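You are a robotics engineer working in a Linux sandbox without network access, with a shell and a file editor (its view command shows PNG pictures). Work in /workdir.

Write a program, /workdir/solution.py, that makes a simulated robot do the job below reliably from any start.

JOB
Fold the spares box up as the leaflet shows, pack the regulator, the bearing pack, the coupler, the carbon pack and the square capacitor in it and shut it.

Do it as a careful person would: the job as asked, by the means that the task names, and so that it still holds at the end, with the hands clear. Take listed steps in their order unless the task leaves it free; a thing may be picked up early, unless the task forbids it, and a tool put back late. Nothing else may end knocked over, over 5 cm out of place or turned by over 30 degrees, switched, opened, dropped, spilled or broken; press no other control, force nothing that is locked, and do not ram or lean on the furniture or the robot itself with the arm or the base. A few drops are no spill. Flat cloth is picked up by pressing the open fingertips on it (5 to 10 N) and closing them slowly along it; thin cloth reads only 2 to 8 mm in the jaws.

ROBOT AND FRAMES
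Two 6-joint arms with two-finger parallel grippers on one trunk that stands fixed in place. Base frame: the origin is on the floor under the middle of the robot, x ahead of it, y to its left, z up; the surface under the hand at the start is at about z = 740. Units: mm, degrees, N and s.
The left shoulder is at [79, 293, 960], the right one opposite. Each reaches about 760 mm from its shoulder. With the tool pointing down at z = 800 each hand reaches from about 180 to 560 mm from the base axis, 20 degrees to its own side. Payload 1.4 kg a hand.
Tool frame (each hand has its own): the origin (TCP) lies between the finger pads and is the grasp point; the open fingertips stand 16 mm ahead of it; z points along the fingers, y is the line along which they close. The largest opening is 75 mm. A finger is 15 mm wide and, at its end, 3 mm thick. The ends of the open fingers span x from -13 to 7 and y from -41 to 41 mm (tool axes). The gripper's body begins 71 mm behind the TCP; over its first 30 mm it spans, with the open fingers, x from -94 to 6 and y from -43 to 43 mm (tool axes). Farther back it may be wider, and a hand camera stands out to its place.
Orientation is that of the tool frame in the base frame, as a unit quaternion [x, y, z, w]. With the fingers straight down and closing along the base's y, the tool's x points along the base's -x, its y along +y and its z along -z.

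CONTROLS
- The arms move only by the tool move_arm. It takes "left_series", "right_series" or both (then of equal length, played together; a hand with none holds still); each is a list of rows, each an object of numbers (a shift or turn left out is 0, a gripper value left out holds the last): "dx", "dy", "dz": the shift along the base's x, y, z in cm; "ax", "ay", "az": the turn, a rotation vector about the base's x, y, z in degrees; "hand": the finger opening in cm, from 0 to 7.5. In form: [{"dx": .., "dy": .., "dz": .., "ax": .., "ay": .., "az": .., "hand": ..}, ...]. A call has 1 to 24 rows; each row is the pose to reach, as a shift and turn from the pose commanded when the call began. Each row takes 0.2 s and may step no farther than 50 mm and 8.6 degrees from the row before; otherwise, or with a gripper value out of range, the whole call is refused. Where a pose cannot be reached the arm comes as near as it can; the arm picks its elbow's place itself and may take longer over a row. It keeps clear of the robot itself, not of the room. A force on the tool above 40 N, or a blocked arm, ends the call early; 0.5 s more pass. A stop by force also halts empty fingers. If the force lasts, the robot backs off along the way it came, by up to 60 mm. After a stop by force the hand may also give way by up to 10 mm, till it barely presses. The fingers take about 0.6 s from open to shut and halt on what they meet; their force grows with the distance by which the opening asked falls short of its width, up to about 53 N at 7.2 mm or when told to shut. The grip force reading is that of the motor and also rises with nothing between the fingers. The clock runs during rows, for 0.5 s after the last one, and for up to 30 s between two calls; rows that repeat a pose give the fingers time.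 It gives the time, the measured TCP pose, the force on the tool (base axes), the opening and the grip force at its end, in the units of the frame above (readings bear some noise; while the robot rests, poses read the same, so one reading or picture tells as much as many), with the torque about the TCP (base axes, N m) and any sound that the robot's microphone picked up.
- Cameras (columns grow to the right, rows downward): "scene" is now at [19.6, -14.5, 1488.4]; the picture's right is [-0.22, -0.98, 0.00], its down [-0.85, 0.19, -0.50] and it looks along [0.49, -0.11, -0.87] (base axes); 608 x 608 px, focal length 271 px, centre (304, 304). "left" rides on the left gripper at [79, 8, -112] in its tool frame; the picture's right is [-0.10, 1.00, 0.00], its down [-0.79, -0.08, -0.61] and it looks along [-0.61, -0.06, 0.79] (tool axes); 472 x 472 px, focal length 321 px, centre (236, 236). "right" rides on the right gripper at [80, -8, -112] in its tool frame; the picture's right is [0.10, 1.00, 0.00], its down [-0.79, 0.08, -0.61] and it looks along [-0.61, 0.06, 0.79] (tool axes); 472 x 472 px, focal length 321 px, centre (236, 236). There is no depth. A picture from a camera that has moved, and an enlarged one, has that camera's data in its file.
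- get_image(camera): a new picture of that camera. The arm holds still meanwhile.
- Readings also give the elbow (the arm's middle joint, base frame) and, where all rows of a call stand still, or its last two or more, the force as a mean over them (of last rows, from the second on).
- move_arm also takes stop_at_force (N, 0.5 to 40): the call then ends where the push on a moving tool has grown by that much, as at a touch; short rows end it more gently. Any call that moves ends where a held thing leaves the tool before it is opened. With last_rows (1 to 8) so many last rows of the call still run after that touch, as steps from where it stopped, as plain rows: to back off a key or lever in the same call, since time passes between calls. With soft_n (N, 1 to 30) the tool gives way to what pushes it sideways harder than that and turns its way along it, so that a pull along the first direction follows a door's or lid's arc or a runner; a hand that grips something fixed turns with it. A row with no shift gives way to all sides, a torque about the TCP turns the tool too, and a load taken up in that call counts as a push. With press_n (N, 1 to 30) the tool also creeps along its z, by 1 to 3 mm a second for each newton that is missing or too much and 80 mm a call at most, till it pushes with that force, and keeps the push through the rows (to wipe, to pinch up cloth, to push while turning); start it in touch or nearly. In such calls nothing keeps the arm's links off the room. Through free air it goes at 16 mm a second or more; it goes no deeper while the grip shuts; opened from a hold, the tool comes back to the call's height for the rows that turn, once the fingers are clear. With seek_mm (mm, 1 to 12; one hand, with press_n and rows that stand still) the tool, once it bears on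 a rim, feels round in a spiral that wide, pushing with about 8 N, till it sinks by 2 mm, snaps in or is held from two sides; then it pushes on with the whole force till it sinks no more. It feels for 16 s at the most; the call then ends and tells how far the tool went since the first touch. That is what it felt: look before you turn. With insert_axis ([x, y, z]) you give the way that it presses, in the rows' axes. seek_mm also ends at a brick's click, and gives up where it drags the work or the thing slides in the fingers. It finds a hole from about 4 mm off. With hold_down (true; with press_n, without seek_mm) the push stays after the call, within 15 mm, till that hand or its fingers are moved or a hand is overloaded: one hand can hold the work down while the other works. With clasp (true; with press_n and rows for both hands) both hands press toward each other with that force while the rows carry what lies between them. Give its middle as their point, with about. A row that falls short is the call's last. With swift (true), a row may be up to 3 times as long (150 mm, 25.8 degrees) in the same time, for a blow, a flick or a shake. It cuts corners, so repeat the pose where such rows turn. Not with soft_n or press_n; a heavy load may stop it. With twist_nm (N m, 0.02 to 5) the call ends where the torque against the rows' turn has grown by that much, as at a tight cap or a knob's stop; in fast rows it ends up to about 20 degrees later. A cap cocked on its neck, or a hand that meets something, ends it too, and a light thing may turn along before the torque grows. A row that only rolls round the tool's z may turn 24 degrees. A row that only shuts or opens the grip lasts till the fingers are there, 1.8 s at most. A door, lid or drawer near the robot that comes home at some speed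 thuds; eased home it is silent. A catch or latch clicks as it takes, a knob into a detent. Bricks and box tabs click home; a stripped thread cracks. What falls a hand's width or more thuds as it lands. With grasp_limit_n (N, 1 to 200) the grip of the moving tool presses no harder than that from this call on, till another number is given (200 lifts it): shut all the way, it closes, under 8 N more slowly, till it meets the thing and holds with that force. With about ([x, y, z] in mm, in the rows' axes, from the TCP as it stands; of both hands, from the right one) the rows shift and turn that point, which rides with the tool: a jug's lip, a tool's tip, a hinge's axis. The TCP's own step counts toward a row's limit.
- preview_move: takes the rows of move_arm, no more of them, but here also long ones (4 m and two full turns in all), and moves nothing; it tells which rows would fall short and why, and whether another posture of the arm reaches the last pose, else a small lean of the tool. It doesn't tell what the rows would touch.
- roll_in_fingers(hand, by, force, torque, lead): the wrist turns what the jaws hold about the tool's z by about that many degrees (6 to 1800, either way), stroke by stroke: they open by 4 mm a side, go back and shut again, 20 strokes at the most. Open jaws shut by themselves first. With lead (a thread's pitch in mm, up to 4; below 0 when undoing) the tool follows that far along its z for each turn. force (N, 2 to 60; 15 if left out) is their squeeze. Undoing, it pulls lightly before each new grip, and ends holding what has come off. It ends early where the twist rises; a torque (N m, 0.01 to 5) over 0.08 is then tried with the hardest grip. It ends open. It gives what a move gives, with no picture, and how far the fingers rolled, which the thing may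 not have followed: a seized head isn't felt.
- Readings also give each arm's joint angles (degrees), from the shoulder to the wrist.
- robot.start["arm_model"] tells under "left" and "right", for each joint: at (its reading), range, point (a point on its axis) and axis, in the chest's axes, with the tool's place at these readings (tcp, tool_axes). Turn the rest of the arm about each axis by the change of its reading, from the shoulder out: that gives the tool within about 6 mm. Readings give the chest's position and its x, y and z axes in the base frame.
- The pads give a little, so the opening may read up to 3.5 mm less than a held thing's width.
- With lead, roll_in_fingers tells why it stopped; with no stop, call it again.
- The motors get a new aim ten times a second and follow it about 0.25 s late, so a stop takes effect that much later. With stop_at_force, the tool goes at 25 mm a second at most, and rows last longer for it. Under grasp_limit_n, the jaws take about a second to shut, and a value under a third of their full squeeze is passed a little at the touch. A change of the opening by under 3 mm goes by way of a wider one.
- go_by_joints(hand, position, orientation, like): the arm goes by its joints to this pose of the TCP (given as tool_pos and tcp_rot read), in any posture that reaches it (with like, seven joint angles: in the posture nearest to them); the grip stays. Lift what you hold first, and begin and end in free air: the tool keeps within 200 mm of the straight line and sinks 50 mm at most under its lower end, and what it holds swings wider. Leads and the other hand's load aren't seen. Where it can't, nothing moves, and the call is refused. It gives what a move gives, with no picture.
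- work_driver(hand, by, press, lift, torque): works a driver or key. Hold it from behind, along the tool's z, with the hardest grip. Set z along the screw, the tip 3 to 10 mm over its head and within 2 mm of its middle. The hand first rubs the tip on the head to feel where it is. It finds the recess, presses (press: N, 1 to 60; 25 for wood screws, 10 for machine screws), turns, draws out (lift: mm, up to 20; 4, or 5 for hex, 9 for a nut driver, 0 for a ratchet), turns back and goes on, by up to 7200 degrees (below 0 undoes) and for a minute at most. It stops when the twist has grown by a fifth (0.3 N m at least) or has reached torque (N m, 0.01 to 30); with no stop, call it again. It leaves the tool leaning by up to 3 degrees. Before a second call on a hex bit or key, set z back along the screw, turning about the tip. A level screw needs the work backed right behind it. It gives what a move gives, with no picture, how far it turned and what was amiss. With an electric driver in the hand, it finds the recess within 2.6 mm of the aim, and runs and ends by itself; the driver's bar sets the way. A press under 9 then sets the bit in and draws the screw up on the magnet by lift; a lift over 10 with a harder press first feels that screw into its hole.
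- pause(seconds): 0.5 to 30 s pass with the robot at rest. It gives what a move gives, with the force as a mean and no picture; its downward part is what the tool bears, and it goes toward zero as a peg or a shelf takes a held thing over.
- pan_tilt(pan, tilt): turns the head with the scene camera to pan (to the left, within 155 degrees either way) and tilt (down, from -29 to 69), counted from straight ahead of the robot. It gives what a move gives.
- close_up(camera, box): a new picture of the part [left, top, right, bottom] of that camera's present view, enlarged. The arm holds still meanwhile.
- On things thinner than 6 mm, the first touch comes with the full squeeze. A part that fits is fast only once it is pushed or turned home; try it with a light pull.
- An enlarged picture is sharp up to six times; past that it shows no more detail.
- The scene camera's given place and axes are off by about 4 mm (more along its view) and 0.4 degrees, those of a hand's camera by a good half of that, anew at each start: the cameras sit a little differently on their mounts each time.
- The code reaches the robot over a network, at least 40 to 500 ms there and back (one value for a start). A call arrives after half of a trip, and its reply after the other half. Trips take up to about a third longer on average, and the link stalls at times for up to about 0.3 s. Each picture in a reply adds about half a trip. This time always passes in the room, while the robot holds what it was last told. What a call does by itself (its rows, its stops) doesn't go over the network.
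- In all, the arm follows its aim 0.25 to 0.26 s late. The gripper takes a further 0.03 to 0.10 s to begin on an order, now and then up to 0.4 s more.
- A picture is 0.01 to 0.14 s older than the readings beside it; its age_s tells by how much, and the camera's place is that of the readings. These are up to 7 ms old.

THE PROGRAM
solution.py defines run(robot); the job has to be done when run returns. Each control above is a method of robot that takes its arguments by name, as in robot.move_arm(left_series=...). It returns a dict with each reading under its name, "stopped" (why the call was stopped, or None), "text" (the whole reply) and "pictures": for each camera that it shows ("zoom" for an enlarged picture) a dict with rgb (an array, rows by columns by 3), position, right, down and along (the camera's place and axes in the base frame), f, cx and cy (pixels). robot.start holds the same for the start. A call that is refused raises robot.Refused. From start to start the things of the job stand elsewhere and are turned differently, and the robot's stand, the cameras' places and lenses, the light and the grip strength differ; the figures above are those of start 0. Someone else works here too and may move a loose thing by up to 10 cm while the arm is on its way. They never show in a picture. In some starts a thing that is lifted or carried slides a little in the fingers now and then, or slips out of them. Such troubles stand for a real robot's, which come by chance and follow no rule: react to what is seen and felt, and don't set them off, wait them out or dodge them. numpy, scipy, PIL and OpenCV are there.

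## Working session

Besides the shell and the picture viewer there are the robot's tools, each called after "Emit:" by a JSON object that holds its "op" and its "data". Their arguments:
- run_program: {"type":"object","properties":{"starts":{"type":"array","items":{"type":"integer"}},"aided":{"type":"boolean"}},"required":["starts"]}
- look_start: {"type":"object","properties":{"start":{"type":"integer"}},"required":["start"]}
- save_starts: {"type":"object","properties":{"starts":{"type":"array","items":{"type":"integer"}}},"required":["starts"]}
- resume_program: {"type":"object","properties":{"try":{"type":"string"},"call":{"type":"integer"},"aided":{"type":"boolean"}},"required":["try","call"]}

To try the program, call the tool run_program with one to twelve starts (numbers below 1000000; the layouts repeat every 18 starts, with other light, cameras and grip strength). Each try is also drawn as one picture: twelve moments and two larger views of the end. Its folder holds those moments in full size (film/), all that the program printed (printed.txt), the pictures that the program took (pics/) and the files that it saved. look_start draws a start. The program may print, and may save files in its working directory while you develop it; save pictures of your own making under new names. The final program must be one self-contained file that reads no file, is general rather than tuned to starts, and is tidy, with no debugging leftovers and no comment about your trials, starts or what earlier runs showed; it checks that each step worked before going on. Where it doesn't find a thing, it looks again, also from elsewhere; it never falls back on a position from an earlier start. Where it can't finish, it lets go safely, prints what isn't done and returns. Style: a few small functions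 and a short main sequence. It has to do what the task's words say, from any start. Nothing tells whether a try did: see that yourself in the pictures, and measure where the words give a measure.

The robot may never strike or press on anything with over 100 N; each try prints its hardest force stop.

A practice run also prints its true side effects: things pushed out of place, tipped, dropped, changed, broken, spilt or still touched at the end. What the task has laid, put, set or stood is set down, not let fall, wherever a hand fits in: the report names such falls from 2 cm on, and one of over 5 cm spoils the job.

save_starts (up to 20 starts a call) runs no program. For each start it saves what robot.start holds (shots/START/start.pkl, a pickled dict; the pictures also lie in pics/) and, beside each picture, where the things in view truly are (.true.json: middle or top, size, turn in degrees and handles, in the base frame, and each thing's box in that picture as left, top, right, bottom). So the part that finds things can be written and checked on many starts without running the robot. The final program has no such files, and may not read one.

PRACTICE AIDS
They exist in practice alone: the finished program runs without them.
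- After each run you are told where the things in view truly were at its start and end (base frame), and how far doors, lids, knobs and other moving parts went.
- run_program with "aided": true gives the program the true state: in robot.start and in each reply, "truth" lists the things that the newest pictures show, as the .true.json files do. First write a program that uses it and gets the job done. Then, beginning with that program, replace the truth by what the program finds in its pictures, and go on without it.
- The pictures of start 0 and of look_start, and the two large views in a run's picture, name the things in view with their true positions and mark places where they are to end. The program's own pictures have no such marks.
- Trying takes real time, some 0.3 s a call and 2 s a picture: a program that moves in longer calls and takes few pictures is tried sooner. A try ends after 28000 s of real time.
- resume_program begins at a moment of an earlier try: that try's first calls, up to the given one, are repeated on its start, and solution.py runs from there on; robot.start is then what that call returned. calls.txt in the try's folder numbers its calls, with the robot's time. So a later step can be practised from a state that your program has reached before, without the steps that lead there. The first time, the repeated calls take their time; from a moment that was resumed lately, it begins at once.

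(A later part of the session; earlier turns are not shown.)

View /tmp/m101_in0.png

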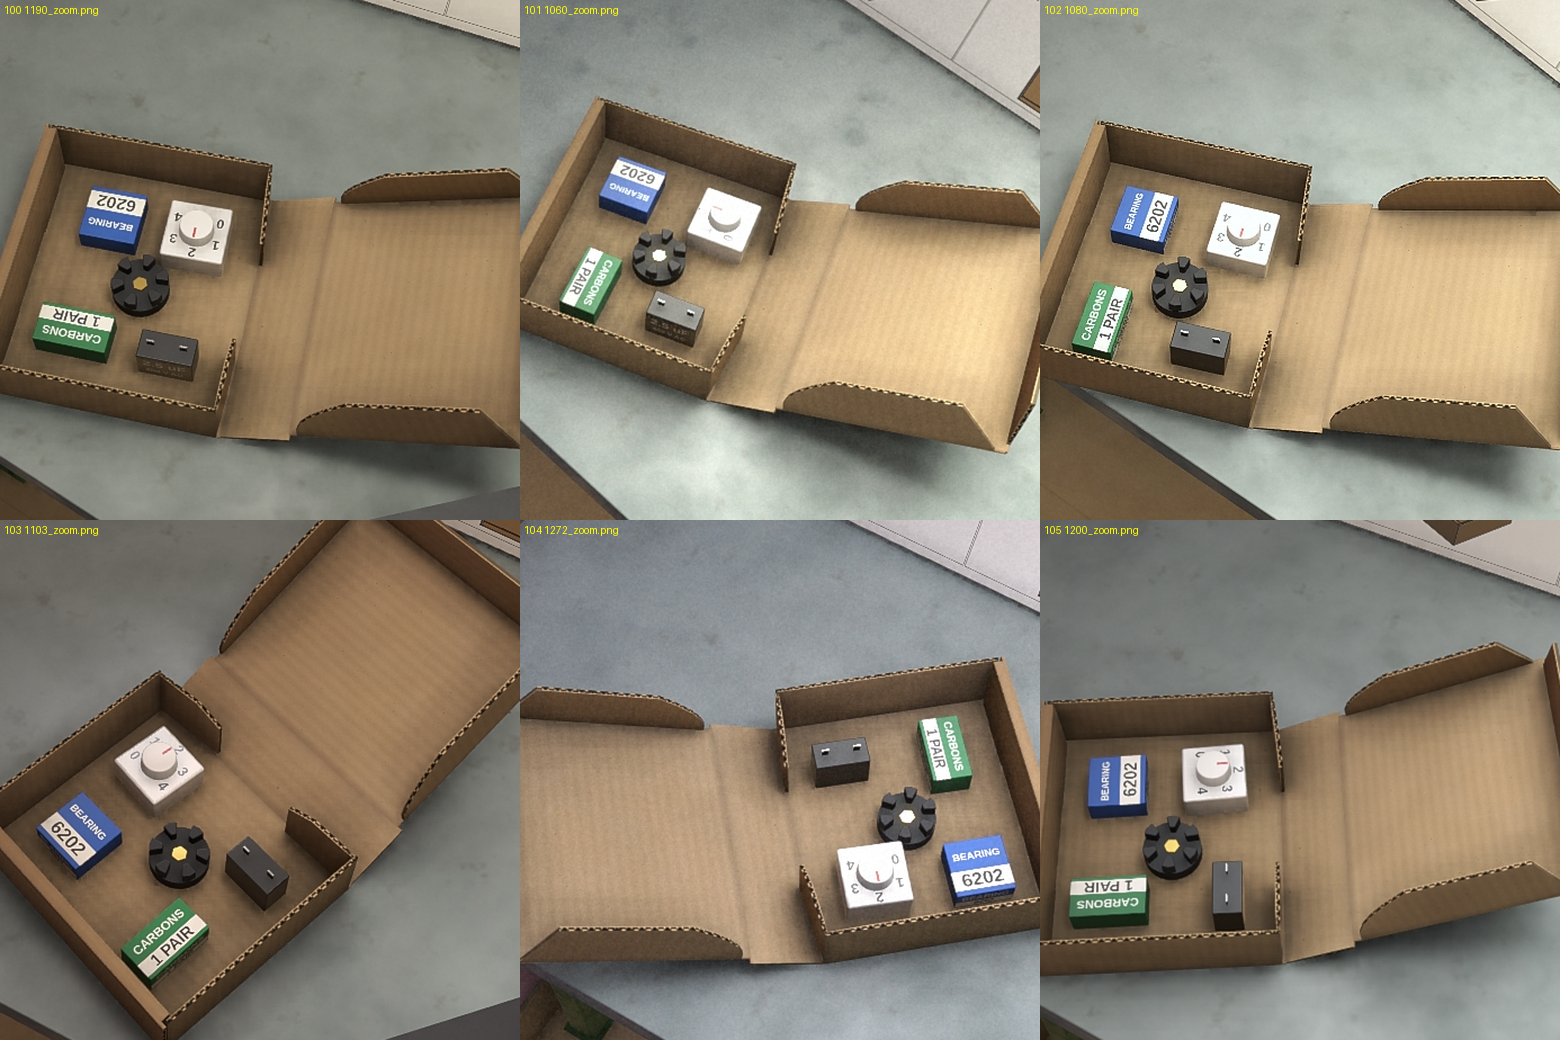

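View /tmp/m101_in1.png

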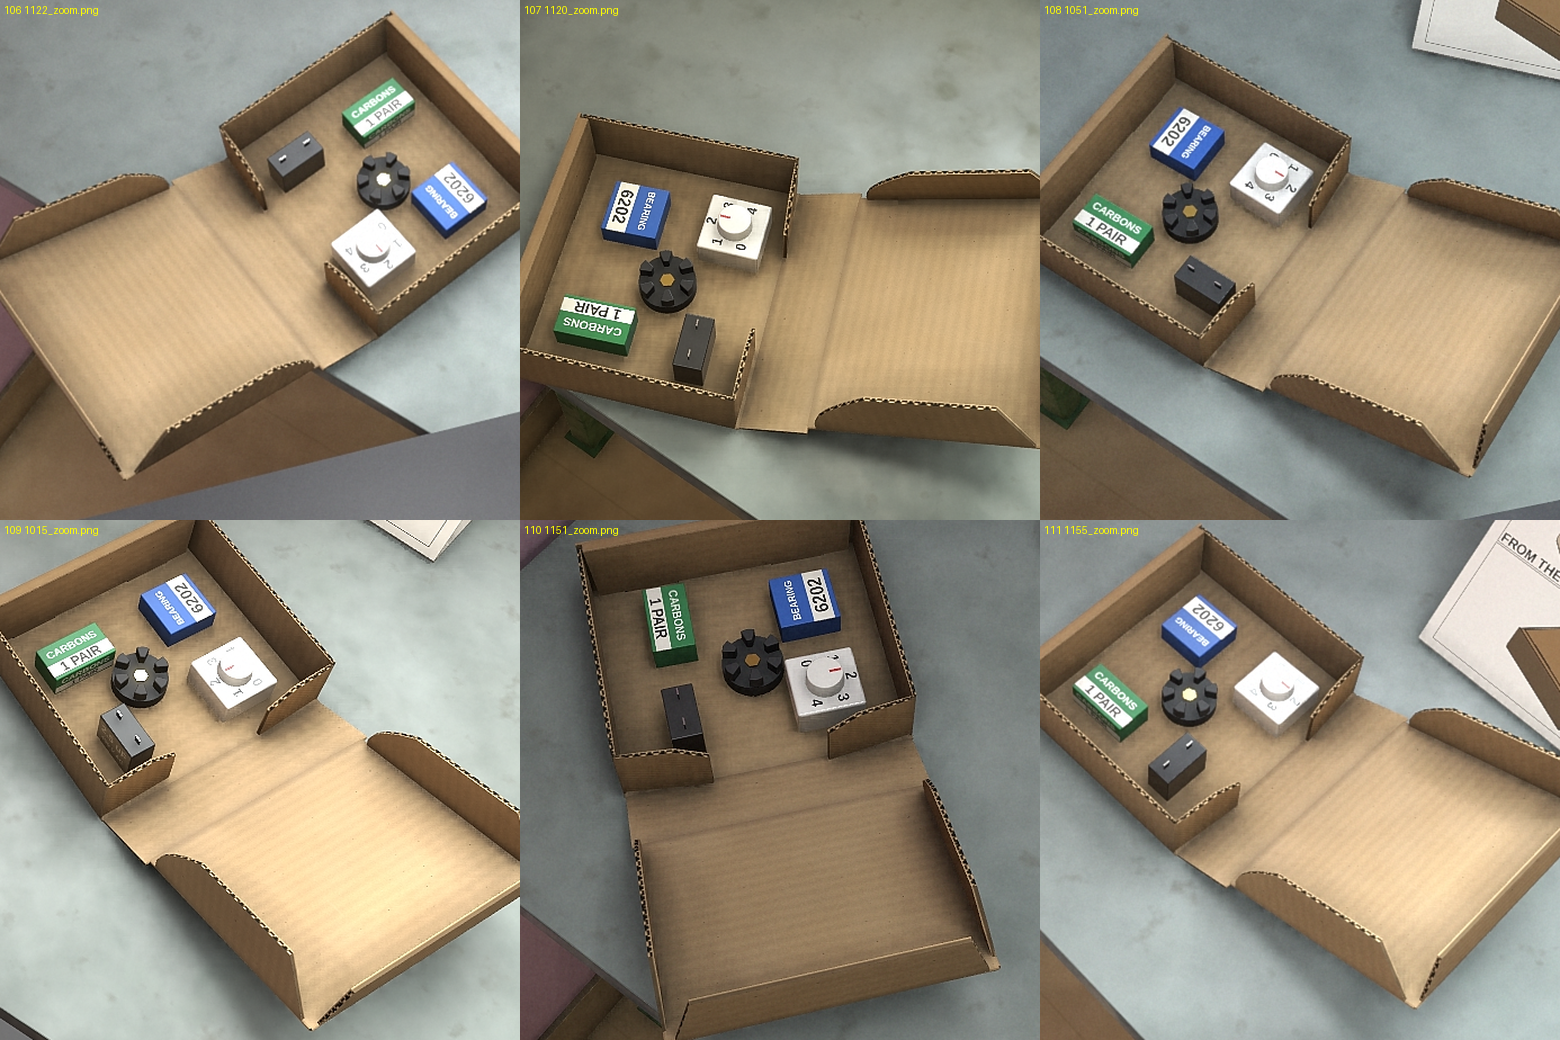

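```bash
cd /workdir && for s in $(seq 100 111); do cmp -s solution.py runs/101_start$s/solution.py || echo "DIFF $s"; echo "== $s: $(tr '\n' '|' < runs/101_start$s/printed.txt)"; done; echo; grep -nE '^(import|from) ' solution.py; echo; grep -nE '\bopen\(|np\.load|imread|imwrite|pickle|truth|\.save\(|DEBUG|dbg|TODO|trial|earlier run|start [0-9]' solution.py | head; echo; timeout 60 python3 -c "import solution; print(callable(solution.run))" </dev/null; tail -45 solution.py; head -3 runs/101_start101/calls.txt; grep -ihoE 'stop[^|]{0,70}|blocked[^|]{0,50}' runs/101_start1*/calls.txt | cut -c1-60 | sed 's/[0-9.]\+/N/g' | sort | uniq -c | sort -rn | head
```

```text
== 100: the bearing pack is not in the jaws|The box is folded, packed and shut.|
== 101: The box is folded, packed and shut.|
== 102: The box is folded, packed and shut.|
== 103: the bearing pack is not in the jaws|the bearing pack is not in the jaws|The box is folded, packed and shut.|
== 104: the bearing pack is not in the jaws|right lid wing: the left arm was stopped: stopped in row 5 (left hand): the arm was blocked (hand on something outside); the commanded pose is now the measured one|The box is folded, packed and shut.|
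== 105: the regulator has moved|The box is folded, packed and shut.|
== 106: right front ear: the right arm was stopped: stopped in row 3 (right hand): the arm was blocked (hand on something outside); the commanded pose is now the measured one|right front ear: the right arm was stopped: stopped in row 3 (right hand): the arm was blocked (hand on something outside); the commanded pose is now the measured one|right front ear: the right arm was stopped: stopped in row 4 (right hand): the arm was blocked (hand on something outside); the commanded pose is now the measured one|right front ear: the right arm was stopped: stopped in row 3 (right hand): the arm was blocked (hand on something outside); the commanded pose is now the measured one|The box is folded, packed and shut.|
== 107: the regulator has moved|The box is folded, packed and shut.|
== 108: the regulator is not in the jaws|The box is folded, packed and shut.|
== 109: the regulator is not in the jaws|The box is folded, packed and shut.|
== 110: The box is folded, packed and shut.|
== 111: The box is folded, packed and shut.|

6:import re
7:from collections import namedtuple
8:from contextlib import contextmanager, suppress
9:from functools import partial
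10:from itertools import product
12:import cv2
13:import numpy as np
14:from scipy.sparse.csgraph import dijkstra
15:from scipy.spatial.distance import cdist
16:from scipy.spatial.transform import Rotation


True
    fold(rig, "back wall", 16, bow, peak=70)
    for name in easiest_first(rig, WINGS + ["lid flap"], grab_planner):
        fold(rig, name, 20, grab)
    for less in (0, 3, 3):
        fold(rig, "lid flap", 58 - less, squeeze, peak=120)
        for name in WINGS:
            fold(rig, name, 91 - less, squeeze, tries=7, peak=162)


def pack_parts(rig):
    arrange(rig, pack_planner(rig))
    for name in KINDS:
        if name not in rig.packed:
            handle(rig, name, pack, partial(in_box, rig))
            rig.packed.append(name)


def shut_lid(rig):
    review(rig)
    fold(rig, "lid", 85, shut, tries=3)


def attempt(rig, work):
    """Do one stage of the job, letting go and looking anew after any mishap, and tell whether it got done."""
    for _ in range(3):
        try:
            work(rig)
            return True
        except Exception as trouble:
            print(trouble)
            with suppress(Exception):
                withdraw(rig)
                review(rig)
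    return False


STAGES = survey, calibrate, clear_table, fold_sides, fold_ears, fold_front, fold_lid, pack_parts, shut_lid


def run(robot):
    rig, left = Rig(robot), list(STAGES)
    while left and attempt(rig, left[0]):
        left.pop(0)
    undone = ", ".join(work.__name__.replace("_", " ") for work in left)
    print(f"Not done: {undone}." if left else "The box is folded, packed and shut.")
1 2.4 s move_arm
2 5.3 s move_arm
3 5.4 s get_image
```

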